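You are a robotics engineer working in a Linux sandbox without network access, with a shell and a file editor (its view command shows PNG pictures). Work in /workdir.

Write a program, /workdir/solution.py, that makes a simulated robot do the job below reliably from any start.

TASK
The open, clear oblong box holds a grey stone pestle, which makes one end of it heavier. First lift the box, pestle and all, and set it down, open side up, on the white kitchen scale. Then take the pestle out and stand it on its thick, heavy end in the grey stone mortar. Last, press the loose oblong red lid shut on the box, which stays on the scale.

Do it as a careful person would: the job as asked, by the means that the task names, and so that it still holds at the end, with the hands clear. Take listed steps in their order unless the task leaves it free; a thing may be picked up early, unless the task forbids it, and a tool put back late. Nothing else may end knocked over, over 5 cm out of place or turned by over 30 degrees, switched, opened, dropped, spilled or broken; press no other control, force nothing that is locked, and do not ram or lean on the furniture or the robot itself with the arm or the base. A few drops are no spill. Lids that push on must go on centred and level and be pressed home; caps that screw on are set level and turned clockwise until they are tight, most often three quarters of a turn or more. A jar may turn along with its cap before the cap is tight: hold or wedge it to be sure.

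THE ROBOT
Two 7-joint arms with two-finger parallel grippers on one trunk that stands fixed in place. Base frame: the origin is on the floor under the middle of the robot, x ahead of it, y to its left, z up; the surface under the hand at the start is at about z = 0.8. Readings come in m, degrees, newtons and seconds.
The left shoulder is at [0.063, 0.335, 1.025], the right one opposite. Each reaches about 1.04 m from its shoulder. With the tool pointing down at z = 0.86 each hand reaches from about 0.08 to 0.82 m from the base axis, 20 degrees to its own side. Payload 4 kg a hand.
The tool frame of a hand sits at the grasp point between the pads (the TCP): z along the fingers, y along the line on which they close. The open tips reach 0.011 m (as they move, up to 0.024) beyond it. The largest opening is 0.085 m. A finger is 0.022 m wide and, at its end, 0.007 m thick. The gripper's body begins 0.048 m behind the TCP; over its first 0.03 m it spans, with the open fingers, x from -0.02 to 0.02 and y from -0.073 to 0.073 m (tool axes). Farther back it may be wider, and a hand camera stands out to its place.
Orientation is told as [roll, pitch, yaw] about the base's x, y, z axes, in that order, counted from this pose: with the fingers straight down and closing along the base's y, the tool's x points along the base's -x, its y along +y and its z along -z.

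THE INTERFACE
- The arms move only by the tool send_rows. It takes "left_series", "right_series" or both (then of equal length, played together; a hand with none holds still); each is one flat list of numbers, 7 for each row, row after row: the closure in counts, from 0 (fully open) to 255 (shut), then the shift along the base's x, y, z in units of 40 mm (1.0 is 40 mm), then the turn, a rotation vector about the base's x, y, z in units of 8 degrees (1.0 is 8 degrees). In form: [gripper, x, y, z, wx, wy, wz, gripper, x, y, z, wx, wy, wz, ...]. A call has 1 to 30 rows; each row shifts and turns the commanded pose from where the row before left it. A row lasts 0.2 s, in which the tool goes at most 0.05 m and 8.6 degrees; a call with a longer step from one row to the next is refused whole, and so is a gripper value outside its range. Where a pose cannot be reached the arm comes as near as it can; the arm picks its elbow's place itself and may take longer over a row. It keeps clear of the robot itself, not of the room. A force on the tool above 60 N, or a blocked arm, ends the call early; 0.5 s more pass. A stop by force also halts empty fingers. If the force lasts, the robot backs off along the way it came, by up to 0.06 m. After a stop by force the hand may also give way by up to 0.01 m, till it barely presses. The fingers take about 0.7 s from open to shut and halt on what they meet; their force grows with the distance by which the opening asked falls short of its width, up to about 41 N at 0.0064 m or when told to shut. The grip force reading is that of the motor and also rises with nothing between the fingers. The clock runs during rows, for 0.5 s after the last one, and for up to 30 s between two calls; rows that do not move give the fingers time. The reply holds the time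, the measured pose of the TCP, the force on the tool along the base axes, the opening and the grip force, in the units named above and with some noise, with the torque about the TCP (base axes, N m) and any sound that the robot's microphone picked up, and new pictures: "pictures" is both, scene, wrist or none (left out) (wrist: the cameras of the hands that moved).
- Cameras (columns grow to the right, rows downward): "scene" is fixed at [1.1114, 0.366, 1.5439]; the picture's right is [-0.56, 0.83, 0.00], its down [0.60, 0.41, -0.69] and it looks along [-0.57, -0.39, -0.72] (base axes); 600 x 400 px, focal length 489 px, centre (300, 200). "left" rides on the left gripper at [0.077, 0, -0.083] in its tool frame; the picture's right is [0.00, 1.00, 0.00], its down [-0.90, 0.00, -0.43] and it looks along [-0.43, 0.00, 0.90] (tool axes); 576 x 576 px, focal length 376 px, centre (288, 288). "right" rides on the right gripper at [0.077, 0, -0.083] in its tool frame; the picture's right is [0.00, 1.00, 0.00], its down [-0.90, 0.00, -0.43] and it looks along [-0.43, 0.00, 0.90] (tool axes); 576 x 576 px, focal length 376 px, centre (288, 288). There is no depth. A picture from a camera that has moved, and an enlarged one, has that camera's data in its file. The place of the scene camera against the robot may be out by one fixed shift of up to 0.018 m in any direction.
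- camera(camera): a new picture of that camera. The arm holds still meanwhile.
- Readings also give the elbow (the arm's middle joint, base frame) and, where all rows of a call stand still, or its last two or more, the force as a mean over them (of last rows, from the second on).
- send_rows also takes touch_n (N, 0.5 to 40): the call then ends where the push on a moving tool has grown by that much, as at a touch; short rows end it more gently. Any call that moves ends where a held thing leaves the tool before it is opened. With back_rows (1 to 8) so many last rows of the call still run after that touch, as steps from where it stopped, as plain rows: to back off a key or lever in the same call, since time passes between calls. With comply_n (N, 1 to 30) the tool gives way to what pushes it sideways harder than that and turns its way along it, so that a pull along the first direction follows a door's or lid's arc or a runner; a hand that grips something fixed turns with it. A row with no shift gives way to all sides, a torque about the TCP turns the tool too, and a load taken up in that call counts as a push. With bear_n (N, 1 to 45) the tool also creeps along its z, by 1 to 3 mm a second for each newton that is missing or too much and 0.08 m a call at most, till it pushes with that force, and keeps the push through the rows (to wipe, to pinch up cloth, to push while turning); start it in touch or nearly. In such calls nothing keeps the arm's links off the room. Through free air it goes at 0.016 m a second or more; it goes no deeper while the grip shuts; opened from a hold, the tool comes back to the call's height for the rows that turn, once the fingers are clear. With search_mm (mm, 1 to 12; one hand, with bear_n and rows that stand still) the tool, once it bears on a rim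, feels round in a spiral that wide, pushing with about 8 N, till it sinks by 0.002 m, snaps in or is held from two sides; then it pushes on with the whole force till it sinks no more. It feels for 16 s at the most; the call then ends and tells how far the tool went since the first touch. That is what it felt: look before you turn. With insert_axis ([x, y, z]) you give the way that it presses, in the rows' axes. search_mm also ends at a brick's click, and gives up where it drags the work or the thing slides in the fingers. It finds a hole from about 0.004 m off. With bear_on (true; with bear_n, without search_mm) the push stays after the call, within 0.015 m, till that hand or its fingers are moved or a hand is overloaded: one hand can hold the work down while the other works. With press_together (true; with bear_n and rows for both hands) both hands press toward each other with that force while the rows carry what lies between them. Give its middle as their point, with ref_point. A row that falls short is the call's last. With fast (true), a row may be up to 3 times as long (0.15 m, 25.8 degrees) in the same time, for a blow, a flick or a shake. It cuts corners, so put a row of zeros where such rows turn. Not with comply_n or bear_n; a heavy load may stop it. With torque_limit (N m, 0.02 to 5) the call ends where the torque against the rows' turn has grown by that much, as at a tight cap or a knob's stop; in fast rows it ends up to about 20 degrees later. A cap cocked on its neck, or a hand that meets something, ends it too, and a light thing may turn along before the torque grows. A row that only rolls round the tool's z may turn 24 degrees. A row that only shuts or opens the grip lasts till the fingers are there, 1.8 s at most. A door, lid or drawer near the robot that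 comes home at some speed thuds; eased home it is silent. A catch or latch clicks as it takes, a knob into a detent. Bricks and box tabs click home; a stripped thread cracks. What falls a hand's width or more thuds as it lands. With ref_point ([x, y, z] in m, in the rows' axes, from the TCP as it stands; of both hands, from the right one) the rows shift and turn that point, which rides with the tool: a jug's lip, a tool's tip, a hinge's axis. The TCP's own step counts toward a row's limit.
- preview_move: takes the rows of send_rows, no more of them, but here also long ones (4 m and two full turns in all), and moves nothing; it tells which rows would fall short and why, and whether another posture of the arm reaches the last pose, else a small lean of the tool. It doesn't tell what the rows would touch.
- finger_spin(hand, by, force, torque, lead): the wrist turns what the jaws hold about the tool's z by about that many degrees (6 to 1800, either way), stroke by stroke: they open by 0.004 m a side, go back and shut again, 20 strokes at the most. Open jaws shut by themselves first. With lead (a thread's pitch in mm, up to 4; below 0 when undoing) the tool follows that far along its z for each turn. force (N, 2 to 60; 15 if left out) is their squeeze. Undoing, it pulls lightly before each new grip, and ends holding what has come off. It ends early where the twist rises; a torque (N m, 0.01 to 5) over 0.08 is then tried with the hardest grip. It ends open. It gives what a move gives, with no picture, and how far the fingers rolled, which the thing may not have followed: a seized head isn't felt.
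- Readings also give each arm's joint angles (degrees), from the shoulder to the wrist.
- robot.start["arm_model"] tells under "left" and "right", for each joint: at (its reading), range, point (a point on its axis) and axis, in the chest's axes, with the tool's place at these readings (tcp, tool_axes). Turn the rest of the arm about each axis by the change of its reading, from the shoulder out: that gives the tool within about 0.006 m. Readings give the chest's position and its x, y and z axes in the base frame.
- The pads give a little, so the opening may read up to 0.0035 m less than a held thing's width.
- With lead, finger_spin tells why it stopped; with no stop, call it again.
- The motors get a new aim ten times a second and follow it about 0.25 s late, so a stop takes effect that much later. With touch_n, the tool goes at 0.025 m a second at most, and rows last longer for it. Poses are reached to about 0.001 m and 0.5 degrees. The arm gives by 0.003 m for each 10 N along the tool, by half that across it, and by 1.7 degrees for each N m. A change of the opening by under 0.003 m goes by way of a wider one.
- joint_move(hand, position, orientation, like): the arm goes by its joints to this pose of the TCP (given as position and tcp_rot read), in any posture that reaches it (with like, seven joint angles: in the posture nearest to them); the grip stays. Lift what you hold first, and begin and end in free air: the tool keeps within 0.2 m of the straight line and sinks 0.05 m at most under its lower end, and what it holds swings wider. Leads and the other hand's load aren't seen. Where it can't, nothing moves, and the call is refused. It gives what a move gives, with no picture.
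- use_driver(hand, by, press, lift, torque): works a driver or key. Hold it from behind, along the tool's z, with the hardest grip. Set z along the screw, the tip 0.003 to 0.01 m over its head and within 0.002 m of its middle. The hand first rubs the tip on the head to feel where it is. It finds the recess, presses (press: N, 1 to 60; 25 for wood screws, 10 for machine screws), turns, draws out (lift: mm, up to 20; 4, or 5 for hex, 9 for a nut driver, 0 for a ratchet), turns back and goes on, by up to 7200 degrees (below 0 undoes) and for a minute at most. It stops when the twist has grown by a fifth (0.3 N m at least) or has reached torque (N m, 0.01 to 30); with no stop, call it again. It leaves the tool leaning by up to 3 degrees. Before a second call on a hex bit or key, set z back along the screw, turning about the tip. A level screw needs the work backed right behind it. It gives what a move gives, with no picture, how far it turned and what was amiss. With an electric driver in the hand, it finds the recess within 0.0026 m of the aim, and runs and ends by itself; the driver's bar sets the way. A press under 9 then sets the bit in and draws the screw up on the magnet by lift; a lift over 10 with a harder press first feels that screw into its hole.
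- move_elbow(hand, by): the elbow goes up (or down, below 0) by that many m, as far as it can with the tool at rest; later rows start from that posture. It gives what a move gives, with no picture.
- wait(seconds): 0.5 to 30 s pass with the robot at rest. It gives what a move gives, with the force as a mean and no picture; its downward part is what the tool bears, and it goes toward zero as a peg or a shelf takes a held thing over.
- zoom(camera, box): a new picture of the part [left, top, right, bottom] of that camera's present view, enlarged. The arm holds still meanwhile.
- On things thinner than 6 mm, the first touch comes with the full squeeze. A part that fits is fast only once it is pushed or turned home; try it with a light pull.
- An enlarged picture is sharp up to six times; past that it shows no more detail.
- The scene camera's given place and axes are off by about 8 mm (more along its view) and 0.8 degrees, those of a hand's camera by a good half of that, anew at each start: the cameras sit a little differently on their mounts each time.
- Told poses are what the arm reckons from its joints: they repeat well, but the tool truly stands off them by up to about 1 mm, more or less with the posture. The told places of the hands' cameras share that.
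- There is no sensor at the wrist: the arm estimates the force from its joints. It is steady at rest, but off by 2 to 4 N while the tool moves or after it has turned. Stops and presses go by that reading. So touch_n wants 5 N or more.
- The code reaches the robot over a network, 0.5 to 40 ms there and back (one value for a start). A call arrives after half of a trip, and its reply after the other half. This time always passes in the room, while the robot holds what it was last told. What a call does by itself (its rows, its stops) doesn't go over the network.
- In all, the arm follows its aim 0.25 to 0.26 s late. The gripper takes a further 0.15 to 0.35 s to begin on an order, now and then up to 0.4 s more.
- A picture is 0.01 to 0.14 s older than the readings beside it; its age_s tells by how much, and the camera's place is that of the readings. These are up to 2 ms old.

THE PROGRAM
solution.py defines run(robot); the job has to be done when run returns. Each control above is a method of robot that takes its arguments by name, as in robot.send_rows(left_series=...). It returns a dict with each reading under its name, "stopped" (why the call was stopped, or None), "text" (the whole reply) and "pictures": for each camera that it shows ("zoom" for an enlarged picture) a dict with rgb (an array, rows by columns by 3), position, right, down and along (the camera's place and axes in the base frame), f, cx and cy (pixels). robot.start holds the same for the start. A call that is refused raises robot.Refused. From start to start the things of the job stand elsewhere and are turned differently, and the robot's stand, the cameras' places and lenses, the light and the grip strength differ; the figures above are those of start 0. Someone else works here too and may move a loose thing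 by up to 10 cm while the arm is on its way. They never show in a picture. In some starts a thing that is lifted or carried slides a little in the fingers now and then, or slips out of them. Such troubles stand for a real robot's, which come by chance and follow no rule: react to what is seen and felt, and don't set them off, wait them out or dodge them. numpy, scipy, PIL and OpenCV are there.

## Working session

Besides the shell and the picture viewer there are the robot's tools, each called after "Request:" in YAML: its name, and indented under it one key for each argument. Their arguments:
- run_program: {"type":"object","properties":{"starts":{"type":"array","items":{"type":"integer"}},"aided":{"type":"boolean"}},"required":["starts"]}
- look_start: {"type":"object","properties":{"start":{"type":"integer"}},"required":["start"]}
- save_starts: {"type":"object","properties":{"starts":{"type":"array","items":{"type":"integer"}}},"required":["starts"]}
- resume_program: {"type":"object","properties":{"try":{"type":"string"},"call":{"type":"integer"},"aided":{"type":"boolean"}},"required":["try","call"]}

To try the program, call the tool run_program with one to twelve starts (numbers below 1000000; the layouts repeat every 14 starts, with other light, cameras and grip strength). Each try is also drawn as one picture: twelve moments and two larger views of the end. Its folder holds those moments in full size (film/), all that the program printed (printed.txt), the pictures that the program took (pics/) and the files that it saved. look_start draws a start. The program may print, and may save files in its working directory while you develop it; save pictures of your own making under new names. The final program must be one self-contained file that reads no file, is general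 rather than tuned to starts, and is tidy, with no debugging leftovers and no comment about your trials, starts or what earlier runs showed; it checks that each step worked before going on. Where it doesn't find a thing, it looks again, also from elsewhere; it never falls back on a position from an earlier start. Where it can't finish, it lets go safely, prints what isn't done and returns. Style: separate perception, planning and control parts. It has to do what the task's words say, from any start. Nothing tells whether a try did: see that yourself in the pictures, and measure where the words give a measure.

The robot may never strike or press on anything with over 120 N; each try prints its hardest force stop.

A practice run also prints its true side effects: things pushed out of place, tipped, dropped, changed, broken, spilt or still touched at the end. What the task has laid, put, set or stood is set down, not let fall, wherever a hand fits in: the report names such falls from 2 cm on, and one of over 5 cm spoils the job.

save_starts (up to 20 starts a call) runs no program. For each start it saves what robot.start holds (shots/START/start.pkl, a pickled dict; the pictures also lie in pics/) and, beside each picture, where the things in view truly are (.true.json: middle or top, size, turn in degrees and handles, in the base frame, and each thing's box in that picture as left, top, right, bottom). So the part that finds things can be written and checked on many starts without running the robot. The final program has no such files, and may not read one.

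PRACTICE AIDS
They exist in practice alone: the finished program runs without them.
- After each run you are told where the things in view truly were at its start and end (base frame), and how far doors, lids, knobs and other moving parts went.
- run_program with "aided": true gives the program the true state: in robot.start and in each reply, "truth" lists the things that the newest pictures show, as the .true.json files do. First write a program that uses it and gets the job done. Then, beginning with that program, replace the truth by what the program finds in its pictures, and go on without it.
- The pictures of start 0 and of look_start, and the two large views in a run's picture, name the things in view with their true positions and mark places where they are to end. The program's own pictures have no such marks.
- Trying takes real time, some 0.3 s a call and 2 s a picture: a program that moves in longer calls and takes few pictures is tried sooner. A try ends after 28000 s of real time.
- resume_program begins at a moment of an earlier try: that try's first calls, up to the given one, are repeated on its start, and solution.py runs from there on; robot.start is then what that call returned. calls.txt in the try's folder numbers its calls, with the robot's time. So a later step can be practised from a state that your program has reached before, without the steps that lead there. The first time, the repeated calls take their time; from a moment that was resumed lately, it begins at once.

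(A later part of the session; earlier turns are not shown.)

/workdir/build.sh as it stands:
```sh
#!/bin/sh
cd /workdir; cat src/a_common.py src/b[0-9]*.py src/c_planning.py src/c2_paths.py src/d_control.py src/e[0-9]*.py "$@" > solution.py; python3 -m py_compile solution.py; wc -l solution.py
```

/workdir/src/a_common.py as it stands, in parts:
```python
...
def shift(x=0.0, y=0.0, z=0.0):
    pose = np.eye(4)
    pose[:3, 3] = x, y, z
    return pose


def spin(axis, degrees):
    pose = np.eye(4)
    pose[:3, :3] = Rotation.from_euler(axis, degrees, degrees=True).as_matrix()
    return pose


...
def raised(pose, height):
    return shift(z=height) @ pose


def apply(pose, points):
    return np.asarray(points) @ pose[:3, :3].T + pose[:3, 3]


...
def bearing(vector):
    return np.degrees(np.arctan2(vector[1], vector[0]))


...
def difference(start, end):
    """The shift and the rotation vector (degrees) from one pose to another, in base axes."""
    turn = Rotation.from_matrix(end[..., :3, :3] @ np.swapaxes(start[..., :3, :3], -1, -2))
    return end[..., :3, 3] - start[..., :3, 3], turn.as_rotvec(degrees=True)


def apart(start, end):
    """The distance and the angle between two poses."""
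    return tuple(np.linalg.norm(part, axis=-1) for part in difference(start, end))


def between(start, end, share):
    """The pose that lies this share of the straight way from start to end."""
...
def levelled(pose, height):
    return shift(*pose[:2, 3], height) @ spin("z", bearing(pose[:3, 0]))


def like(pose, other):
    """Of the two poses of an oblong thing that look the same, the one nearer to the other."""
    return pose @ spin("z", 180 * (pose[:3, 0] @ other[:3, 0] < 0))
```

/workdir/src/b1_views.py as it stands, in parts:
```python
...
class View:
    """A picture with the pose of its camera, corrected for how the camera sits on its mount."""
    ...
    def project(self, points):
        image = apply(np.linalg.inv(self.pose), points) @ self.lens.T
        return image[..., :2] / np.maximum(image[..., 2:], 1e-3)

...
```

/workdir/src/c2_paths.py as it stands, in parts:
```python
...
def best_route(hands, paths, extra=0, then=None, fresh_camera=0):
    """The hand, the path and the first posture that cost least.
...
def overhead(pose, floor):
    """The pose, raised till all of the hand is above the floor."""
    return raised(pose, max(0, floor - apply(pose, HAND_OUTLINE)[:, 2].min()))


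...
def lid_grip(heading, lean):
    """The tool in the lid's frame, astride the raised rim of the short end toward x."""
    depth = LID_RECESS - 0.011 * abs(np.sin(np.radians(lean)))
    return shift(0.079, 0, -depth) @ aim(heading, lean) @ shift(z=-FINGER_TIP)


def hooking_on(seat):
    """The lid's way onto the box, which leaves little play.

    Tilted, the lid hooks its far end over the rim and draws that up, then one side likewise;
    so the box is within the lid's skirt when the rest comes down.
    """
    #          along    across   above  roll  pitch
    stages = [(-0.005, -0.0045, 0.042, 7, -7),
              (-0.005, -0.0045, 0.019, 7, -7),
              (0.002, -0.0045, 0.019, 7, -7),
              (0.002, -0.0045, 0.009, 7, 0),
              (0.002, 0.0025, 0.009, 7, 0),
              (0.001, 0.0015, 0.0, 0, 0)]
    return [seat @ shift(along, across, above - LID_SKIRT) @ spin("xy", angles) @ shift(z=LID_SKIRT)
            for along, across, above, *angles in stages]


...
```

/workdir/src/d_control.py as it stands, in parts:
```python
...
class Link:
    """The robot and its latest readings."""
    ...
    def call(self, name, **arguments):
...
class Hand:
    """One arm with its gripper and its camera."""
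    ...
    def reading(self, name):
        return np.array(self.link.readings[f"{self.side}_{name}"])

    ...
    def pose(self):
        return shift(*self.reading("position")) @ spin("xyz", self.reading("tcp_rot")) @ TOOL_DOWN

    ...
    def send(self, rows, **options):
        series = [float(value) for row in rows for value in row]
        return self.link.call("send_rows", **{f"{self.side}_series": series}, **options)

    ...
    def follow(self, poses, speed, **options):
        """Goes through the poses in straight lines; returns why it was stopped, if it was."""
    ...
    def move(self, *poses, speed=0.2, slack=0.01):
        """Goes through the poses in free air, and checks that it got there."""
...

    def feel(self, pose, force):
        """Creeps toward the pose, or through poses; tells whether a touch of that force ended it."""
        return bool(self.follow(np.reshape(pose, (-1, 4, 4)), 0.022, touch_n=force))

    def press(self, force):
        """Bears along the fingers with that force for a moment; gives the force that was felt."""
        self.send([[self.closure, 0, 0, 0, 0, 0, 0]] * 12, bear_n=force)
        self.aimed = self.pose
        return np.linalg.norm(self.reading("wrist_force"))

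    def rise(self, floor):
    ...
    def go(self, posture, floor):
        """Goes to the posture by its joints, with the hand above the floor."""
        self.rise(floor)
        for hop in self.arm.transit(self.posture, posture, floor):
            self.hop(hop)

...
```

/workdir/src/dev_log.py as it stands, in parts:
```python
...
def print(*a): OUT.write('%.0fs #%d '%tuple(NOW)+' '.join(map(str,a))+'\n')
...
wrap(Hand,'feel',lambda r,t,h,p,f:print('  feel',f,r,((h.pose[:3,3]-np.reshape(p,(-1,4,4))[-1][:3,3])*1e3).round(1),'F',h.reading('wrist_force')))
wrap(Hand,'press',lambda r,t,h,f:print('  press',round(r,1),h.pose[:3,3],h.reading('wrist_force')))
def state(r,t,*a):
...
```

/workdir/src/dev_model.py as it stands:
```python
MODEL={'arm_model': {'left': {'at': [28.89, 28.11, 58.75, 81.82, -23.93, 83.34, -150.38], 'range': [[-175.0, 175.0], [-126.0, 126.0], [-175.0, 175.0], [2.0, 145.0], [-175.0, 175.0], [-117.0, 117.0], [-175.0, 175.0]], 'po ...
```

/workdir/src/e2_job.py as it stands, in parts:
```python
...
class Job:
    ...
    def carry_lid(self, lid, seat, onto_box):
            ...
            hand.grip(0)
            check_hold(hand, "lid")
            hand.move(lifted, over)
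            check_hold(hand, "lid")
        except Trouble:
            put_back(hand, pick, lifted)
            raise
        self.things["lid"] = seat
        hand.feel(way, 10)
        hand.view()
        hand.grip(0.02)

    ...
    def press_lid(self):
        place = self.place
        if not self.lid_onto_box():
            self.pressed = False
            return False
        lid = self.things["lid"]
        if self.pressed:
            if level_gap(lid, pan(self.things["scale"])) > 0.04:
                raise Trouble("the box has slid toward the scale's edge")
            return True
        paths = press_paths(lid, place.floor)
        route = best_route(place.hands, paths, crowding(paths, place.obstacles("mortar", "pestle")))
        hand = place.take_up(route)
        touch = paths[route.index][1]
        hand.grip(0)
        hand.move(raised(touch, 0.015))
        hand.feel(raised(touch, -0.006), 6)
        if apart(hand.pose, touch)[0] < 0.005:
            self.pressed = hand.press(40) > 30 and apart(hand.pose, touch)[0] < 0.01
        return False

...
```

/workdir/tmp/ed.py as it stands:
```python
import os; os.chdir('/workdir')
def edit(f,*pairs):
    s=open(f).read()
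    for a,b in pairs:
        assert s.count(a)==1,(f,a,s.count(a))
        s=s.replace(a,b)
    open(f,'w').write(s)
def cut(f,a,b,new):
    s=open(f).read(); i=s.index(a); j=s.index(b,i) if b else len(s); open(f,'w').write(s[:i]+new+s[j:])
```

```bash
cd /workdir && cat > src/dev_t.py <<'EOF'
class R:
    def __init__(s,r): s.r=r; s.start={**r.start,**MODEL}; s.Refused=r.Refused
    def __getattr__(s,n): return getattr(s.r,n)
def run(robot):
    np.set_printoptions(precision=1,suppress=True)
    link=Link(R(robot)); hand=Hand(link,'left'); hand.closure=255
    grip=lid_grip(270,0); rel=hooking_on(np.eye(4))
    seat=hand.pose@np.linalg.inv(rel[0]@grip); seat=levelled(seat,seat[2,3])
    print(seat[:3,3]*1e3,bearing(seat[:3,0]))
    way=[seat@r@grip for r in rel]; ims=[]
    sc=link.call('camera',camera='scene')['pictures']['scene']; c=View(sc).project(seat[None,:3,3])[0]
    for k in range(1,6):
        for share in (0.5,1):
            hand.follow([between(way[k-1],way[k],share)],0.022)
            r=link.call('zoom',camera='scene',box=[int(c[0]-55),int(c[1]-40),int(c[0]+55),int(c[1]+50)])
            ims.append(cv2.resize(r['pictures']['zoom']['rgb'],(440,360)))
            t={x['name']:x for x in r['truth']}; out=[]
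            for n in ('lid','food box'):
                if n in t: out+=[n,apply(np.linalg.inv(seat),t[n]['centre'])*1e3+[0,0,8.8 if n=='lid' else 39],round((t[n]['yaw']-bearing(seat[:3,0])+90)%180-90),t[n]['tilt']]
            print(k,share,*out,'lag',seat[:3,:3].T@difference(hand.aimed,hand.pose)[0]*1e3,'F',seat[:3,:3].T@hand.reading('wrist_force'),hand.width)
    ims+=[ims[0]*0]*2
    cv2.imwrite('trace.png',np.vstack([np.hstack(ims[i:i+4]) for i in (0,4,8)])[...,::-1])
EOF
./build.sh src/dev_model.py src/dev_t.py
```

```text
1541 solution.py
```

Request:
resume_program:
  try: "031_start207"
  call: 137
  aided: true

```text
start 207: the program ran to its end; ended at 250 s after 21 calls; force stops 0; side effects: food box/cap is still touched; picture: runs/032_start207/film.png
truly, at the start (base frame, m): food box middle [0.398, 0.616, 0.83], turned -94.0 degrees; kitchen scale pan top [0.458, 0.38, 0.818], turned -90.0 degrees; pestle middle [0.399, 0.615, 0.843], turned -85.0 degrees; tongs middle [0.426, 0.165, 0.815], turned 2.0 degrees; kitchen scale middle [0.44, 0.38, 0.809], turned -90.0 degrees; lid middle [0.57, 0.6, 0.818], turned -90.0 degrees; kitchen scale tare button middle [0.354, 0.325, 0.819], slid to -0.0 (shut 0.0, open 0.002); bean tub lid middle [0.72, 0.385, 0.897], turned -90.0 degrees; bean tub middle [0.72, 0.385, 0.85], turned -90.0 degrees; soup spoon middle [0.615, 0.24, 0.809], turned -86.0 degrees; glass paste bowl middle [0.521, 0.834, 0.832], turned -90.0 degrees
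truly, at the end (base frame, m): food box middle [0.462, 0.376, 0.851], turned 91.0 degrees; kitchen scale pan top [0.458, 0.38, 0.818], turned -90.0 degrees; pestle middle [0.829, 0.602, 0.899], turned -37.0 degrees; lid middle [0.463, 0.375, 0.885], turned -90.0 degrees; kitchen scale middle [0.44, 0.38, 0.809], turned -90.0 degrees; kitchen scale tare button middle [0.354, 0.325, 0.819], slid to -0.0 (shut 0.0, open 0.002); tongs middle [0.426, 0.165, 0.815], turned 2.0 degrees; soup spoon middle [0.615, 0.24, 0.809], turned -86.0 degrees; bean tub lid middle [0.72, 0.385, 0.897], turned -90.0 degrees; bean tub middle [0.72, 0.385, 0.85], turned -90.0 degrees; steel mixing bowl middle [0.78, 0.2, 0.845], turned -90.0 degrees; starch tub lid middle [0.87, 0.4, 0.897], turned -90.0 degrees; starch tub middle [0.87, 0.4, 0.85], turned -90.0 degrees
truly, parts that move: kitchen scale tare button slides from 0 (shut) to 2 (open) mm: -0 at the start, -0 to -0 on the way, -0 at the end
[458.5 377.8 887.7] -89.66305297728779
1 0.5 lid [-6.3 -5.5 29.1] 0 10 food box [-2.2  0.5 -0.7] 1 0 lag [-0.6  0.8 -0.6] F [-0.5 -2.   0. ] 0.012
1 1 lid [-6.3 -5.5 18.1] 0 10 food box [-2.2  0.5 -0.7] 1 0 lag [-0.6  0.6 -0.5] F [ 0.4 -0.5  0. ] 0.012
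2 0.5 lid [-3.3 -5.5 18.1] 0 10 food box [-2.2  0.5 -0.7] 1 0 lag [-0.8  0.3 -0.7] F [ 0.6 -0.9 -0.2] 0.012
2 1 lid [-0.3 -5.5 18.1] 0 10 food box [ 1.8  0.5 -0.7] 0 0 lag [-0.9  0.7 -0.5] F [-0.  -1.2  0.4] 0.012
3 0.5 lid [ 0.7 -5.5 13.1] 0 8 food box [ 1.8  0.5 -0.7] 0 0 lag [-0.9  0.6  0. ] F [-0.  -1.6 -2.1] 0.012
3 1 lid [ 0.7 -5.5  8.1] 0 7 food box [ 1.8  0.5 -0.7] 0 0 lag [-0.8  1.  -0.6] F [ 1.7 -0.6 -0.1] 0.012
4 0.5 lid [ 1.7 -1.5  9.1] 0 7 food box [ 1.8  0.5 -0.7] 0 0 lag [-0.4  0.6  0.2] F [ 0.2  1.4 -0.3] 0.012
4 1 lid [0.8 1.5 9.1] 0 7 food box [ 0.8  2.5 -0.7] 0 0 lag [-0.9  0.6  0.3] F [ 0.6 -0.1 -0.6] 0.012
5 0.5 lid [1.8 2.5 6.1] 0 4 food box [1.8 2.5 1.3] 1 2 lag [0.6 1.7 2.5] F [ 2.7 -2.4  5.3] 0.012
5 1 lid [2.8 4.5 6.1] 0 1 food box [1.8 3.5 3.3] 1 3 lag [1.5 2.6 7.5] F [ 3.4 -1.2 14.4] 0.012
```

View /workdir/runs/032_start207/trace.png

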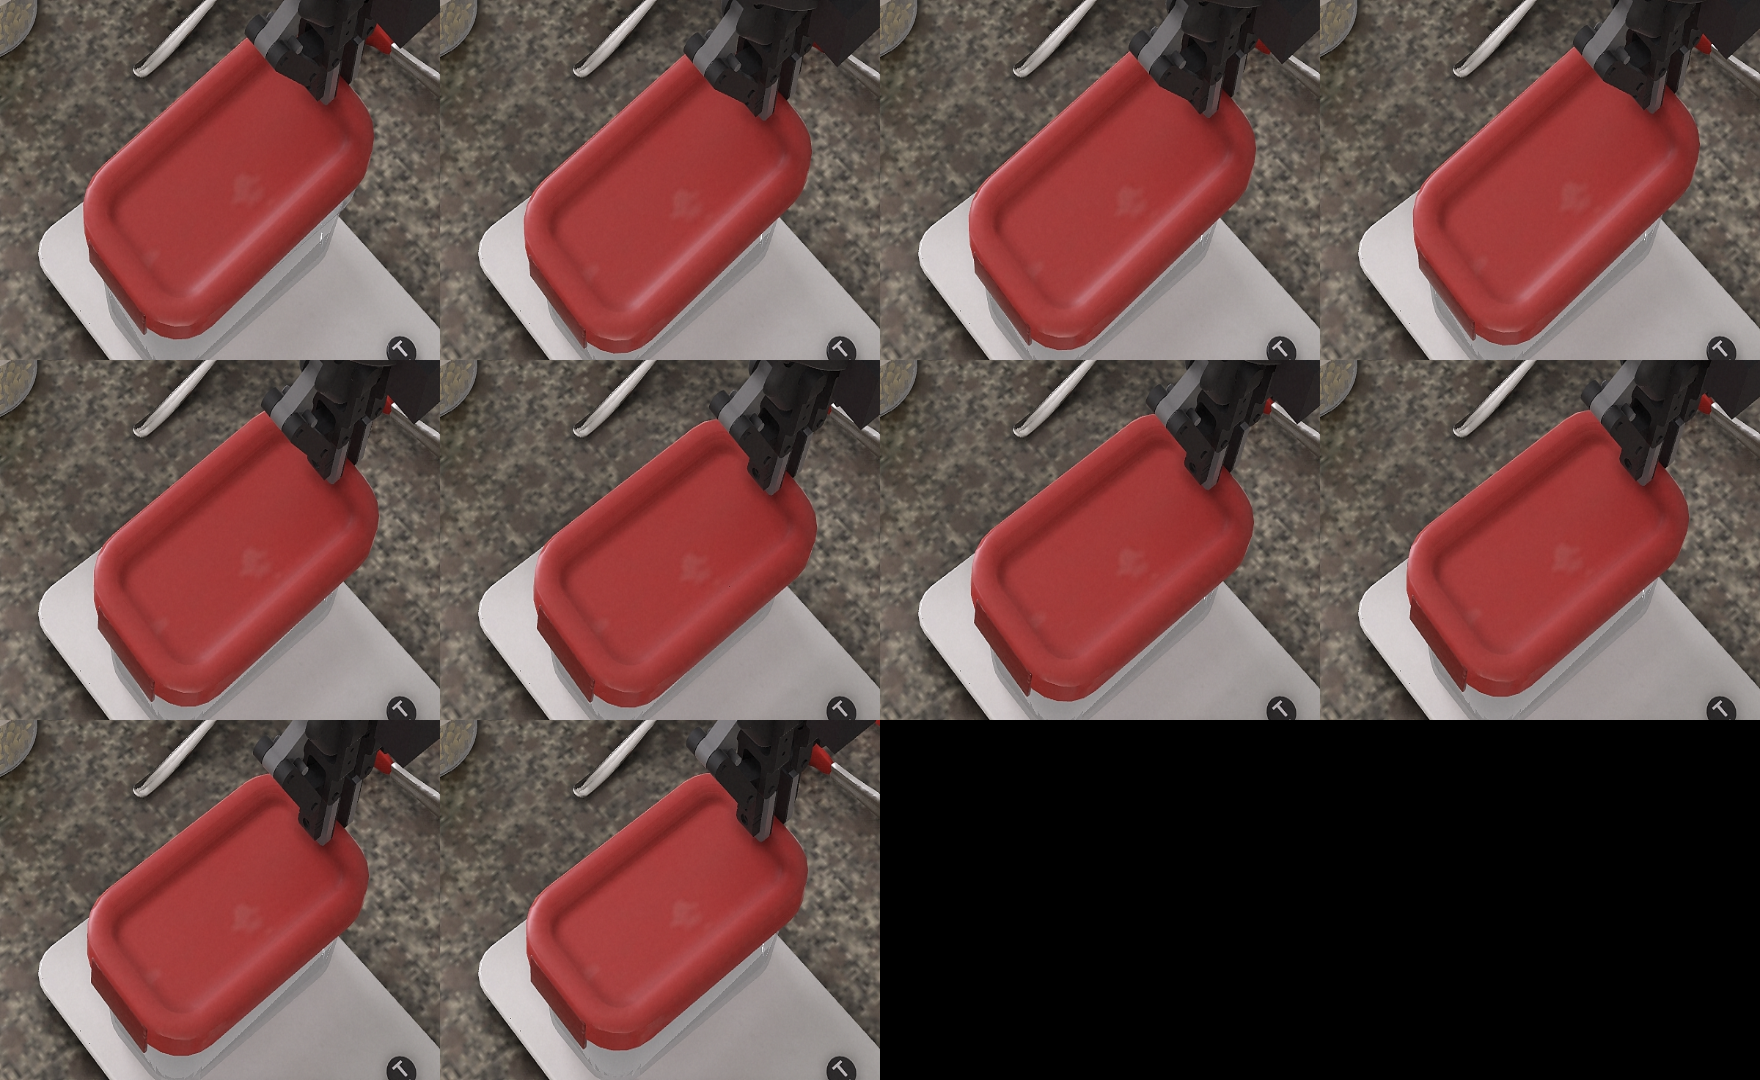

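```bash
cd /workdir && python3 - <<'EOF'
exec(open('tmp/ed.py').read())
edit('src/c2_paths.py',
("""              (0.002, -0.0045, 0.019, 7, -7),
              (0.002, -0.0045, 0.009, 7, 0),
              (0.002, 0.0025, 0.009, 7, 0),
              (0.001, 0.0015, 0.0, 0, 0)]""",
"""              (0.002, -0.0045, 0.019, 7, -7),
              (0.004, -0.0045, 0.009, 7, 0),
              (0.004, 0.0025, 0.009, 7, 0),
              (0.004, 0.0055, 0.0, 0, 0)]"""))
EOF
cat > src/dev_t.py <<'EOF'
class R:
    def __init__(s,r): s.r=r; s.start={**r.start,**MODEL}; s.Refused=r.Refused
    def __getattr__(s,n): return getattr(s.r,n)
def run(robot):
    np.set_printoptions(precision=1,suppress=True)
    link=Link(R(robot)); hand=Hand(link,'left'); hand.closure=255
    grip=lid_grip(270,0); rel=hooking_on(np.eye(4))
    home=hand.pose@np.linalg.inv(rel[0]@grip); home=levelled(home,0.8875)
    def truth():
        t={x['name']:x for x in link.call('camera',camera='left')['truth']}
        return t['lid'],t['food box']
    l,b=truth()
    for err in [(0,0,0,0),(2,2,0,0),(-2,-2,0,0),(2,-2,0,1),(-2,2,0,-1),(0,0,1.5,1),(0,0,-1.5,-1),(3,0,0,0),(-3,0,0,0),(0,3,0,0),(0,-3,0,0),(0,0,0,2),(0,0,0,-2)]:
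        seat=like(shift(*b['centre'][:2],0.8875)@spin('z',b['yaw']),home)@shift(*np.array(err[:3])/1e3)@spin('z',err[3])
        way=[seat@r@grip for r in rel]
        hand.move(way[0]); st=hand.follow(way[1:],0.015,touch_n=10)
        l,b=truth(); out=[]
        for t,dz in ((l,8.8),(b,39)): out+=[apply(np.linalg.inv(seat),t['centre'])*1e3+[0,0,dz],round((t['yaw']-bearing(seat[:3,0])+90)%180-90),t['tilt']]
        lag=seat[:3,:3].T@difference(way[-1],hand.pose)[0]*1e3
        print(err,bool(st),*out,'lag',lag,'Fz',hand.reading('wrist_force')[2],hand.width)
        if hand.width<0.009: break
        if l['centre'][2]<0.8815 and b['tilt']<1: hand.move(raised(home,0.002)@grip,speed=0.03)
        hand.move(raised(hand.aimed,0.035),speed=0.05); l,b=truth()
EOF
./build.sh src/dev_model.py src/dev_t.py
```

```text
1542 solution.py
```

Request:
resume_program:
  try: "031_start207"
  call: 137
  aided: true

```text
start 207: the program ran to its end; ended at 370 s after 78 calls; force stops 0; side effects: food box/cap is still touched; picture: runs/033_start207/film.png
truly, at the start (base frame, m): food box middle [0.398, 0.616, 0.83], turned -94.0 degrees; kitchen scale pan top [0.458, 0.38, 0.818], turned -90.0 degrees; pestle middle [0.399, 0.615, 0.843], turned -85.0 degrees; tongs middle [0.426, 0.165, 0.815], turned 2.0 degrees; kitchen scale middle [0.44, 0.38, 0.809], turned -90.0 degrees; lid middle [0.57, 0.6, 0.818], turned -90.0 degrees; kitchen scale tare button middle [0.354, 0.325, 0.819], slid to -0.0 (shut 0.0, open 0.002); bean tub lid middle [0.72, 0.385, 0.897], turned -90.0 degrees; bean tub middle [0.72, 0.385, 0.85], turned -90.0 degrees; soup spoon middle [0.615, 0.24, 0.809], turned -86.0 degrees; glass paste bowl middle [0.521, 0.834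, 0.832], turned -90.0 degrees
truly, at the end (base frame, m): food box middle [0.459, 0.379, 0.848], turned 90.0 degrees; pestle middle [0.829, 0.602, 0.899], turned -37.0 degrees; lid middle [0.459, 0.379, 0.915], turned -90.0 degrees; kitchen scale middle [0.44, 0.38, 0.809], turned -90.0 degrees; kitchen scale tare button middle [0.354, 0.325, 0.819], slid to -0.0 (shut 0.0, open 0.002); tongs middle [0.426, 0.165, 0.815], turned 2.0 degrees; soup spoon middle [0.615, 0.24, 0.809], turned -86.0 degrees; bean tub lid middle [0.72, 0.385, 0.897], turned -90.0 degrees; bean tub middle [0.72, 0.385, 0.85], turned -90.0 degrees; steel mixing bowl middle [0.78, 0.2, 0.845], turned -90.0 degrees; starch tub lid middle [0.87, 0.4, 0.897], turned -90.0 degrees; starch tub middle [0.87, 0.4, 0.85], turned -90.0 degrees
truly, parts that move: kitchen scale tare button slides from 0 (shut) to 2 (open) mm: -0 at the start, -0 to -0 on the way, -0 at the end
(0, 0, 0, 0) False [3.1 5.9 0.3] 0 0 [ 3.1  4.9 -0.5] 0 0 lag [-0.8  0.5  0.1] Fz 2.6 0.012
(2, 2, 0, 0) False [3.  5.  0.3] 0 0 [ 3.   5.  -0.5] 0 0 lag [-0.7  0.2  0.2] Fz 2.1 0.012
(-2, -2, 0, 0) False [3.  5.  0.3] 0 0 [ 3.   4.  -0.5] 0 0 lag [-1.3  0.1  0.1] Fz 4.3 0.012
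(2, -2, 0, 1) False [3.1 4.9 1.3] 0 2 [3.1 3.9 0.5] 0 0 lag [-0.5 -0.4 -0.3] Fz 3.8 0.012
(-2, 2, 0, -1) False [3.  5.  2.3] 0 2 [3.  4.  0.5] 0 0 lag [-0.7 -0.4 -0.3] Fz 4.6 0.012
(0, 0, 1.5, 1) False [ 3.1  4.9 -0.2] 0 2 [ 3.1  4.9 -2. ] 0 0 lag [-1.  -0.7 -1.7] Fz 1.8 0.012
(0, 0, -1.5, -1) True [ 3.   2.1 10.8] 0 5 [1.9 3.  4. ] 2 3 lag [-0.8 -5.2  7.8] Fz 2.3 0.012
(3, 0, 0, 0) False [4.  6.  2.3] 0 2 [ 4.   6.  -0.5] 0 0 lag [ 0.6  1.3 -0.2] Fz 2.2 0.012
(-3, 0, 0, 0) False [4.  6.  1.3] 0 2 [ 4.   6.  -0.5] 0 0 lag [-0.2  1.5 -0.2] Fz 5.4 0.012
(0, 3, 0, 0) False [4.  6.  1.3] 0 2 [ 3.   6.  -0.5] 0 0 lag [-0.2  0.8 -0.1] Fz 2.7 0.012
(0, -3, 0, 0) False [3.  6.  2.3] 0 2 [ 3.   6.  -0.5] 0 0 lag [-0.4  1.1 -0.1] Fz 1.0 0.012
(0, 0, 0, 2) False [3.2 5.9 1.3] 0 2 [ 3.2  5.9 -0.5] 0 0 lag [-0.5  0.9 -0.6] Fz 3.4 0.012
(0, 0, 0, -2) False [1.9 6.  1.3] 0 2 [ 1.9  6.  -0.5] 0 0 lag [-1.7  1.  -0.6] Fz 3.0 0.012
```

```bash
cd /workdir && python3 - <<'EOF'
exec(open('tmp/ed.py').read())
cut('src/c2_paths.py','    Tilted, the lid hooks','    return [seat @ shift(along','''    Tilted, the lid hooks its far end over the rim, then one side. It keeps drawing the box along
    while it comes down, so that all of the play is on the side that is still to go on.
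    """
    #          along    across   above  roll  pitch
    stages = [(-0.005, -0.0045, 0.042, 8, -7),
              (-0.005, -0.0045, 0.02, 8, -7),
              (0.002, -0.0045, 0.02, 8, -7),
              (0.004, -0.0045, 0.01, 8, 0),
              (0.004, 0.0025, 0.01, 8, 0),
              (0.004, 0.0055, 0.0, 0, 0)]
''')
edit('src/d_control.py',
('''        return bool(self.follow(np.reshape(pose, (-1, 4, 4)), 0.022, touch_n=force))''',
 '''        return bool(self.follow(np.reshape(pose, (-1, 4, 4)), speed, touch_n=force))'''),
('def feel(self, pose, force):','def feel(self, pose, force, speed=0.022):'),
('''        """Bears along the fingers with that force for a moment; gives the force that was felt."""
        self.send([[self.closure, 0, 0, 0, 0, 0, 0]] * 12, bear_n=force)
        self.aimed = self.pose
        return np.linalg.norm(self.reading("wrist_force"))
''','''        """Bears down with that force and lifts off; gives the force felt and how far it sank."""
        start = self.pose
        self.send([[self.closure, 0, 0, 0, 0, 0, 0]] * 12, bear_n=force)
        felt, sunk = np.linalg.norm(self.reading("wrist_force")), apart(start, self.pose)[0]
        self.follow([raised(self.aimed, 0.06)], 0.1)
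        self.aimed = self.pose
        return felt, sunk
'''))
edit('src/e2_job.py',
('''            self.pressed = hand.press(40) > 30 and apart(hand.pose, touch)[0] < 0.01
''','''            force, sunk = hand.press(40)
            self.pressed = force > 33 and sunk < 0.012
'''),('hand.feel(way, 10)','hand.feel(way, 10, speed=0.015)'))
edit('src/dev_log.py',("print('  press',round(r,1),h.pose[:3,3],h.reading('wrist_force'))","print('  press',np.round(r,4))"))
EOF
sed -n '/^def hooking_on/,/^def lid_path/p' src/c2_paths.py
cat > src/dev_t.py <<'EOF'
class R:
    def __init__(s,r): s.r=r; s.start={**r.start,**MODEL}; s.Refused=r.Refused
    def __getattr__(s,n): return getattr(s.r,n)
def run(robot):
    link=Link(R(robot)); hand=Hand(link,'left')
    def truth():
        t={x['name']:x for x in link.call('camera',camera='left')['truth']}
        print([(t[n]['centre'],t[n]['yaw'],t[n]['tilt']) for n in ('lid','food box')],hand.width)
        return t['lid']
    l=truth(); lid=shift(*l['centre'])@spin('z',l['yaw'])@shift(z=0.0088)
    picks=[lid@spin('z',e)@lid_grip(h,0) for e in (0,180) for h in (90,270)]
    r=best_route([hand],[[overhead(p,1.0),p] for p in picks]); p=picks[r.index]
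    hand.go(r.posture,1.0); hand.grip(0.024); hand.move(raised(p,0.014)); hand.feel(raised(p,-0.001),6); hand.grip(0)
    hand.move(raised(p,0.03),speed=0.04); truth()
EOF
./build.sh src/dev_model.py src/dev_t.py
```

```text
def hooking_on(seat):
    """The lid's way onto the box, which leaves little play.

    Tilted, the lid hooks its far end over the rim, then one side. It keeps drawing the box along
    while it comes down, so that all of the play is on the side that is still to go on.
    """
    #          along    across   above  roll  pitch
    stages = [(-0.005, -0.0045, 0.042, 8, -7),
              (-0.005, -0.0045, 0.02, 8, -7),
              (0.002, -0.0045, 0.02, 8, -7),
              (0.004, -0.0045, 0.01, 8, 0),
              (0.004, 0.0025, 0.01, 8, 0),
              (0.004, 0.0055, 0.0, 0, 0)]
    return [seat @ shift(along, across, above - LID_SKIRT) @ spin("xy", angles) @ shift(z=LID_SKIRT)
            for along, across, above, *angles in stages]


def lid_path(lid, way, grip, floor):
1537 solution.py
```

Request:
resume_program:
  try: "031_start206"
  call: 217
  aided: true

```text
start 206: the program ran to its end; ended at 394 s after 8 calls; force stops 0; side effects: food box/cap is still touched; picture: runs/034_start206/film.png
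truly, at the start (base frame, m): food box middle [0.647, 0.225, 0.83], turned -139.0 degrees; kitchen scale pan top [0.522, 0.016, 0.818], turned -135.0 degrees; pestle middle [0.646, 0.224, 0.843], turned -130.0 degrees; tongs middle [0.347, -0.114, 0.815], turned -43.0 degrees; kitchen scale tare button middle [0.409, 0.05, 0.819], slid to -0.0 (shut 0.0, open 0.002); kitchen scale middle [0.509, 0.028, 0.809], turned -135.0 degrees; soup spoon middle [0.534, -0.194, 0.809], turned -131.0 degrees; leaf shred middle [0.724, 0.39, 0.801]; leaf shred middle [0.73, 0.381, 0.801]; bean tub lid middle [0.711, -0.166, 0.897], turned -135.0 degrees
truly, at the end (base frame, m): food box middle [0.509, 0.002, 0.878], turned -42.0 degrees; pestle middle [0.916, -0.115, 0.899], turned -26.0 degrees; lid middle [0.509, 0.002, 0.907], turned 138.0 degrees; kitchen scale tare button middle [0.409, 0.05, 0.819], slid to -0.0 (shut 0.0, open 0.002); kitchen scale middle [0.509, 0.028, 0.809], turned -135.0 degrees; tongs middle [0.347, -0.114, 0.815], turned -43.0 degrees; soup spoon middle [0.534, -0.194, 0.809], turned -131.0 degrees; bean tub lid middle [0.711, -0.166, 0.897], turned -135.0 degrees; bean tub middle [0.711, -0.166, 0.85], turned -135.0 degrees; steel mixing bowl middle [0.622, -0.339, 0.845], turned -135.0 degrees
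truly, parts that move: kitchen scale tare button slides from 0 (shut) to 2 (open) mm: -0 at the start, -0 to -0 on the way, -0 at the end; top island drawer unit drawer slides from 0 (shut) to 475 (open) mm: 0 at the start, 0 to 0 on the way, 0 at the end; second island drawer unit drawer slides from 0 (shut) to 475 (open) mm: 0 at the start, 0 to 0 on the way, 0 at the end
[([0.509, 0.002, 0.877], 138.0, 0), ([0.509, 0.002, 0.848], -42.0, 0)] 0.0851
[([0.509, 0.002, 0.907], 138.0, 0), ([0.509, 0.002, 0.878], -42.0, 0)] 0.012
```

```bash
cd /workdir && ls runs | tr '\n' ' '; for d in runs/027*; do echo $d; cat $d/printed.txt | cut -c1-300 | head; done; for d in runs/01[4-8]*; do echo $d; cat $d/printed.txt | cut -c1-200 | tail -12; done
```

```text
002_start0 003_start11 004_start11 005_start11 006_start11 007_start11 008_start11 009_start11 010_start11 011_start11 012_start11 012_start25 012_start39 013_start11 013_start53 013_start67 014_start53 015_start53 016_start53 017_start53 018_start0 019_start0 020_start53 021_start0 022_start0 023_start0 024_start0 025_start0 025_start7 026_start100 026_start101 026_start102 026_start103 026_start104 026_start106 026_start109 026_start111 026_start99 027_start99 028_start200 029_start200 030_start201 030_start202 030_start203 030_start204 031_start204 031_start205 031_start206 031_start207 032_start207 033_start207 034_start206 runs/027_start99
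   T lid [0.556, -0.017, 0.879] -104.0 0
   T food box [0.556, -0.016, 0.848] -104.0 0
150s pinch left [0.5753 0.0589 0.9073] w 0.012 F [ 0.1 -1.   3.8] q [ 28.  43.   1.  68.  -1.  68. -13.] 
None
152s up 0.002 left [0.575  0.0601 0.9088] w 0.012 F [ 0.5 -1.2 -1.3] q [ 28.  43.   1.  68.  -1.  69. -13.] 
   T lid [0.556, -0.017, 0.88] -104.0 0
   T food box [0.556, -0.016, 0.85] -104.0 0
None
154s up 0.005 left [0.5754 0.0595 0.9118] w 0.012 F [ 0.5 -0.3 -1.8] q [ 28.  43.   1.  68.  -1.  69. -13.] 
   T lid [0.556, -0.018, 0.883] -104.0 0
runs/014_start53
   T pestle [0.465, 0.379, 0.861] -80.0 18 [0.819, 0.904] [0.151, 0.039, 0.039] [[0.46, 0.406, 0.848]]
stopped row 5 (left hand): the force on the tool changed by as much
move left [0.4639 0.388  0.8675] err [0.1 2.1 4.8] 0.4 F [1.1, 1.4, -1.6] M [-0.36, 0.17, 0.34] w 0.0367
   T food box [0.464, 0.379, 0.848] -89.0 0 [0.818, 0.879] [0.162, 0.09, 0.061] 
   T pestle [0.466, 0.375, 1.117] -80.0 19 [1.074, 1.161] [0.151, 0.039, 0.039] [[0.462, 0.402, 1.104]]
follow 30 [-0.2  0.3 -1. ] 0.4 [-4.0, 26.1, 25.2, 107.2, -150.4, 29.4, 146.6] None dt 7.0 F [0.6, -6.1, -4.8] M [0.41, -0.14, 0.66] w 0.028
   T pestle [0.834, 0.596, 0.899] 13.0 93 [0.823, 0.975] [0.151, 0.039, 0.039] [[0.837, 0.597, 0.929]]
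follow 30 [-0.5  0.3 -0.1] 0.4 [-8.0, 35.5, 42.5, 66.5, -31.3, 87.8, -32.0] None dt 6.7 F [3.6, 5.1, 0.3] M [-0.73, 0.49, 0.04] w 0.028
follow 2 [ 0.9  0.  -0.3] 0.1 [-7.4, 36.9, 47.4, 62.3, -26.2, 90.8, -41.8] None dt 1.0 F [1.7, 4.6, -0.4] M [-0.97, 0.34, 0.3] w 0.028
   T lid [0.463, 0.38, 0.921] -90.0 0 [0.912, 0.93] [0.17, 0.098, 0.017] 
   T food box [0.464, 0.379, 0.848] -89.0 0 [0.818, 0.879] [0.162, 0.09, 0.061] 
[0.42   0.3806 0.95  ] [0.0, 0.0, -90.0]
runs/015_start53
start z 0.95 F [0.9, 7.2, 1.2] w 0.0119 lid [0.464, 0.38, 0.921] -90.0 0 [0.912, 0.93] box [0.464, 0.379, 0.848] -89.0 0 
above z 0.9301 F [0.4, 5.2, 1.8] w 0.0119 lid [0.464, 0.379, 0.901] -89.0 0 [0.892, 0.91] box [0.464, 0.379, 0.848] -89.0 0 
touch z 0.9162 F [0.4, 0.3, -0.4] w 0.0119 lid [0.465, 0.379, 0.887] -89.0 0 [0.878, 0.895] box [0.464, 0.379, 0.848] -89.0 0 []
released z 0.9404 F [0.7, 0.6, -1.0] w 0.0241 lid [0.464, 0.379, 0.879] -89.0 0 [0.87, 0.887] box [0.464, 0.379, 0.848] -89.0 0 
press 6 z 0.9066 F [-0.8, 2.1, 1.2] w 0.0 lid [0.464, 0.379, 0.879] -89.0 0 [0.87, 0.887] box [0.464, 0.379, 0.848] -89.0 0 []
press 12 z 0.9066 F [0.5, 0.4, 2.1] w 0.0 lid [0.464, 0.379, 0.879] -89.0 0 [0.87, 0.887] box [0.464, 0.379, 0.848] -89.0 0 []
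press 20 z 0.9064 F [-1.3, 0.7, 2.5] w 0.0 lid [0.464, 0.379, 0.879] -89.0 0 [0.87, 0.887] box [0.464, 0.379, 0.848] -89.0 0 []
press 30 z 0.9063 F [-1.0, -0.5, 5.2] w 0.0 lid [0.464, 0.379, 0.879] -89.0 0 [0.87, 0.887] box [0.464, 0.379, 0.848] -89.0 0 []
press 40 z 0.9063 F [-2.9, -0.6, 6.1] w 0.0 lid [0.465, 0.379, 0.879] -89.0 0 [0.87, 0.887] box [0.465, 0.379, 0.848] -89.0 0 []
end z 0.9702 F [0.5, -1.2, 0.1] w 0.0 lid [0.465, 0.379, 0.879] -89.0 0 [0.87, 0.887] box [0.465, 0.379, 0.848] -89.0 0 
runs/016_start53
pull z 0.9172 F [-0.9, 0.3, -3.4] w 0.0119 lid [0.466, 0.379, 0.888] -89.0 0 [0.88, 0.897] box [0.466, 0.38, 0.858] -89.0 0 []
bear 0 z 0.9055 F [-8.1, 0.3, 44.4] w 0.0 lid [0.468, 0.38, 0.878] -89.0 0 [0.87, 0.887] box [0.468, 0.381, 0.848] -89.0 0 []
bear 0.055 z 0.9052 F [-7.2, -1.9, 44.3] w 0.0 lid [0.469, 0.38, 0.878] -89.0 0 [0.87, 0.887] box [0.469, 0.381, 0.848] -89.0 0 []
bear -0.055 z 0.9056 F [-8.5, -3.1, 40.0] w 0.0 lid [0.47, 0.381, 0.878] -89.0 0 [0.87, 0.887] box [0.47, 0.381, 0.848] -89.0 0 []
pull z 0.9169 F [0.9, 0.7, -1.5] w 0.0119 lid [0.466, 0.381, 0.888] -89.0 0 [0.88, 0.897] box [0.467, 0.381, 0.858] -89.0 0 []
end z 0.969 F [0.5, 1.0, -1.2] w 0.0 lid [0.466, 0.381, 0.879] -90.0 0 [0.87, 0.887] box [0.466, 0.381, 0.848] -89.0 0 
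runs/017_start53
(0, 0, 0, 0) above z 0.9318 Fz 0.6 w 0.0119 lid [0.463, 0.38, 0.903] -89.0 0 box [0.464, 0.379, 0.848] -89.0 0 
   down z 0.9078 Fz 2.2 w 0.0119 lid [0.464, 0.379, 0.879] -89.0 0 box [0.464, 0.379, 0.848] -89.0 0 []
   released z 0.9397 Fz 1.3 w 0.0241 lid [0.464, 0.379, 0.879] -89.0 0 box [0.464, 0.379, 0.848] -89.0 0 
   pulled z 0.9401 Fz 0.7 w 0.0119 lid [0.466, 0.379, 0.911] -89.0 0 box [0.466, 0.378, 0.848] -89.0 0 []
(2, 0, 0, 0) above z 0.9317 Fz 1.5 w 0.0119 lid [0.468, 0.377, 0.902] -89.0 0 box [0.466, 0.378, 0.848] -89.0 0 
   down z 0.916 Fz 21.5 w 0.0119 lid [0.468, 0.379, 0.887] -89.0 0 box [0.466, 0.378, 0.848] -89.0 0 []
   released z 0.9315 Fz 1.2 w 0.0241 lid [0.471, 0.379, 0.884] -89.0 9 box [0.466, 0.378, 0.848] -89.0 0 
   pulled z 0.9367 Fz 1.0 w 0.0119 lid [0.472, 0.379, 0.907] -89.0 4 box [0.466, 0.379, 0.848] -89.0 0 []
(0, 2, 0, 0) above z 0.9323 Fz 1.9 w 0.0119 lid [0.465, 0.377, 0.902] -89.0 4 box [0.466, 0.379, 0.848] -89.0 0 
   down z 0.9105 Fz 9.5 w 0.0119 lid [0.468, 0.377, 0.885] -89.0 4 box [0.47, 0.379, 0.848] -89.0 0 []
   released z 0.9376 Fz 0.8 w 0.0227 lid [0.467, 0.377, 0.885] -89.0 7 box [0.47, 0.379, 0.848] -89.0 0 
   pulled z 0.9404 Fz 1.5 w 0.0 lid [0.467, 0.377, 0.885] -89.0 7 box [0.47, 0.379, 0.848] -89.0 0 []
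runs/018_start0
[-0.29883624  0.29883624 -0.90630779]
Traceback (most recent call last):
  File "solution.py", line 144, in run
    q=best(K[h],p+0.015*s*u+0.12*Z,R,np.radians(b.last[h+'_joint angles'])); hops(b,K[h],h,q)
  File "solution.py", line 128, in best
    return max(out,key=lambda x:x[0])[1]
           ~~~^^^^^^^^^^^^^^^^^^^^^^^
ValueError: max() iterable argument is empty
```

```bash
cd /workdir && cat > src/dev_t.py <<'EOF'
class R:
    def __init__(s,r): s.r=r; s.start={**r.start,**MODEL}; s.Refused=r.Refused
    def __getattr__(s,n): return getattr(s.r,n)
def run(robot):
    link=Link(R(robot)); hand=Hand(link,'left'); hand.closure=255
    def truth():
        t={x['name']:x for x in link.call('camera',camera='left')['truth']}
        return [(t[n]['centre'],t[n]['foot_top_z'],t[n]['yaw'],t[n]['tilt']) for n in ('lid','food box')]
    print(hand.pose[:3,3],truth())
    for f in (5,10,15,20,25,30,35,40,45,45,5):
        r=hand.send([[255,0,0,0,0,0,0]]*10,bear_n=f)
        print(f,hand.pose[:3,3],hand.reading('wrist_force'),[l for l in r['text'].splitlines() if 'ound' in l or 'lick' in l],r['stopped'],truth())
    print([k for k in r if 'left' not in k and 'right' not in k])
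    hand.follow([raised(hand.aimed,0.04)],0.1); print(truth())
EOF
./build.sh src/dev_model.py src/dev_t.py
```

```text
1537 solution.py
```

Request:
resume_program:
  try: "031_start206"
  call: 208
  aided: true

```text
start 206: the program ran to its end; ended at 400 s after 25 calls; force stops 0; side effects: none; picture: runs/035_start206/film.png
truly, at the start (base frame, m): food box middle [0.647, 0.225, 0.83], turned -139.0 degrees; kitchen scale pan top [0.522, 0.016, 0.818], turned -135.0 degrees; pestle middle [0.646, 0.224, 0.843], turned -130.0 degrees; tongs middle [0.347, -0.114, 0.815], turned -43.0 degrees; kitchen scale tare button middle [0.409, 0.05, 0.819], slid to -0.0 (shut 0.0, open 0.002); kitchen scale middle [0.509, 0.028, 0.809], turned -135.0 degrees; soup spoon middle [0.534, -0.194, 0.809], turned -131.0 degrees; leaf shred middle [0.724, 0.39, 0.801]; leaf shred middle [0.73, 0.381, 0.801]; bean tub lid middle [0.711, -0.166, 0.897], turned -135.0 degrees
truly, at the end (base frame, m): food box middle [0.509, 0.002, 0.848], turned -43.0 degrees; pestle middle [0.916, -0.115, 0.899], turned -26.0 degrees; lid middle [0.509, 0.002, 0.877], turned 137.0 degrees; kitchen scale middle [0.509, 0.028, 0.809], turned -135.0 degrees; tongs middle [0.347, -0.114, 0.815], turned -43.0 degrees; soup spoon middle [0.534, -0.194, 0.809], turned -131.0 degrees; bean tub lid middle [0.711, -0.166, 0.897], turned -135.0 degrees; bean tub middle [0.711, -0.166, 0.85], turned -135.0 degrees; steel mixing bowl middle [0.622, -0.339, 0.845], turned -135.0 degrees; starch tub lid middle [0.827, -0.261, 0.897], turned -135.0 degrees; starch tub middle [0.827, -0.261, 0.85], turned -135.0 degrees; mortar middle [0.928, -0.119, 0.845], turned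 24.0 degrees
truly, parts that move: kitchen scale tare button slides from 0 (shut) to 2 (open) mm: -0 at the start, -0 to -0 on the way, -0 at the end; top island drawer unit drawer slides from 0 (shut) to 475 (open) mm: 0 at the start, 0 to 0 on the way, 0 at the end; second island drawer unit drawer slides from 0 (shut) to 475 (open) mm: 0 at the start, 0 to 0 on the way, 0 at the end
[ 5.088e-01 -9.000e-04  9.069e-01] [([0.508, 0.003, 0.879], [0.87, 0.887], 138.0, 0), ([0.508, 0.003, 0.848], [0.818, 0.879], -43.0, 0)]
5 [ 0.509  -0.001   0.9068] [-0.3 -0.2  4.9] [] None [([0.509, 0.003, 0.878], [0.87, 0.887], 138.0, 0), ([0.508, 0.003, 0.848], [0.818, 0.879], -43.0, 0)]
10 [ 5.094e-01 -9.000e-04  9.064e-01] [-0.5  0.7 10.7] [] None [([0.509, 0.002, 0.878], [0.87, 0.887], 138.0, 0), ([0.509, 0.003, 0.848], [0.818, 0.879], -43.0, 0)]
15 [ 0.5096 -0.001   0.9054] [-1.4  3.2 13.9] [] None [([0.509, 0.002, 0.877], [0.869, 0.886], 138.0, 0), ([0.509, 0.002, 0.848], [0.818, 0.879], -42.0, 0)]
20 [ 0.5098 -0.0013  0.9053] [-3.3  2.9 19.8] [] None [([0.509, 0.002, 0.877], [0.869, 0.886], 138.0, 0), ([0.509, 0.002, 0.848], [0.818, 0.879], -42.0, 0)]
25 [ 0.5102 -0.0017  0.9051] [-3.7  3.5 25.4] [] None [([0.51, 0.002, 0.877], [0.869, 0.886], 138.0, 0), ([0.51, 0.002, 0.848], [0.818, 0.879], -42.0, 0)]
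30 [ 0.5106 -0.0022  0.905 ] [-3.5  3.9 30.4] [] None [([0.51, 0.001, 0.877], [0.869, 0.886], 138.0, 0), ([0.51, 0.001, 0.848], [0.818, 0.879], -42.0, 0)]
35 [ 0.5111 -0.0028  0.9049] [-6.7  3.6 34.5] [] None [([0.511, 0.001, 0.877], [0.869, 0.886], 138.0, 0), ([0.511, 0.001, 0.848], [0.818, 0.878], -42.0, 0)]
40 [ 0.5117 -0.0033  0.9051] [-5.5  3.8 39. ] [] None [([0.511, 0.0, 0.877], [0.869, 0.886], 138.0, 0), ([0.511, 0.0, 0.848], [0.818, 0.878], -42.0, 0)]
45 [ 0.5123 -0.0036  0.9048] [-6.6  5.3 45.3] [] None [([0.512, 0.0, 0.877], [0.869, 0.886], 138.0, 0), ([0.512, 0.0, 0.848], [0.818, 0.878], -42.0, 0)]
45 [ 0.5128 -0.0039  0.9049] [-4.9  3.8 44.3] [] None [([0.513, -0.001, 0.877], [0.869, 0.886], 138.0, 0), ([0.513, -0.001, 0.848], [0.818, 0.878], -42.0, 0)]
5 [ 0.5101 -0.0016  0.9054] [-0.2 -1.   6.6] [] None [([0.509, 0.002, 0.877], [0.869, 0.886], 137.0, 0), ([0.509, 0.002, 0.848], [0.818, 0.879], -43.0, 0)]
['stopped', 'text', 'time', 'chest position', 'chest axes', 'truth', 'pictures']
[([0.509, 0.002, 0.877], [0.869, 0.886], 137.0, 0), ([0.509, 0.002, 0.848], [0.818, 0.879], -43.0, 0)]
```

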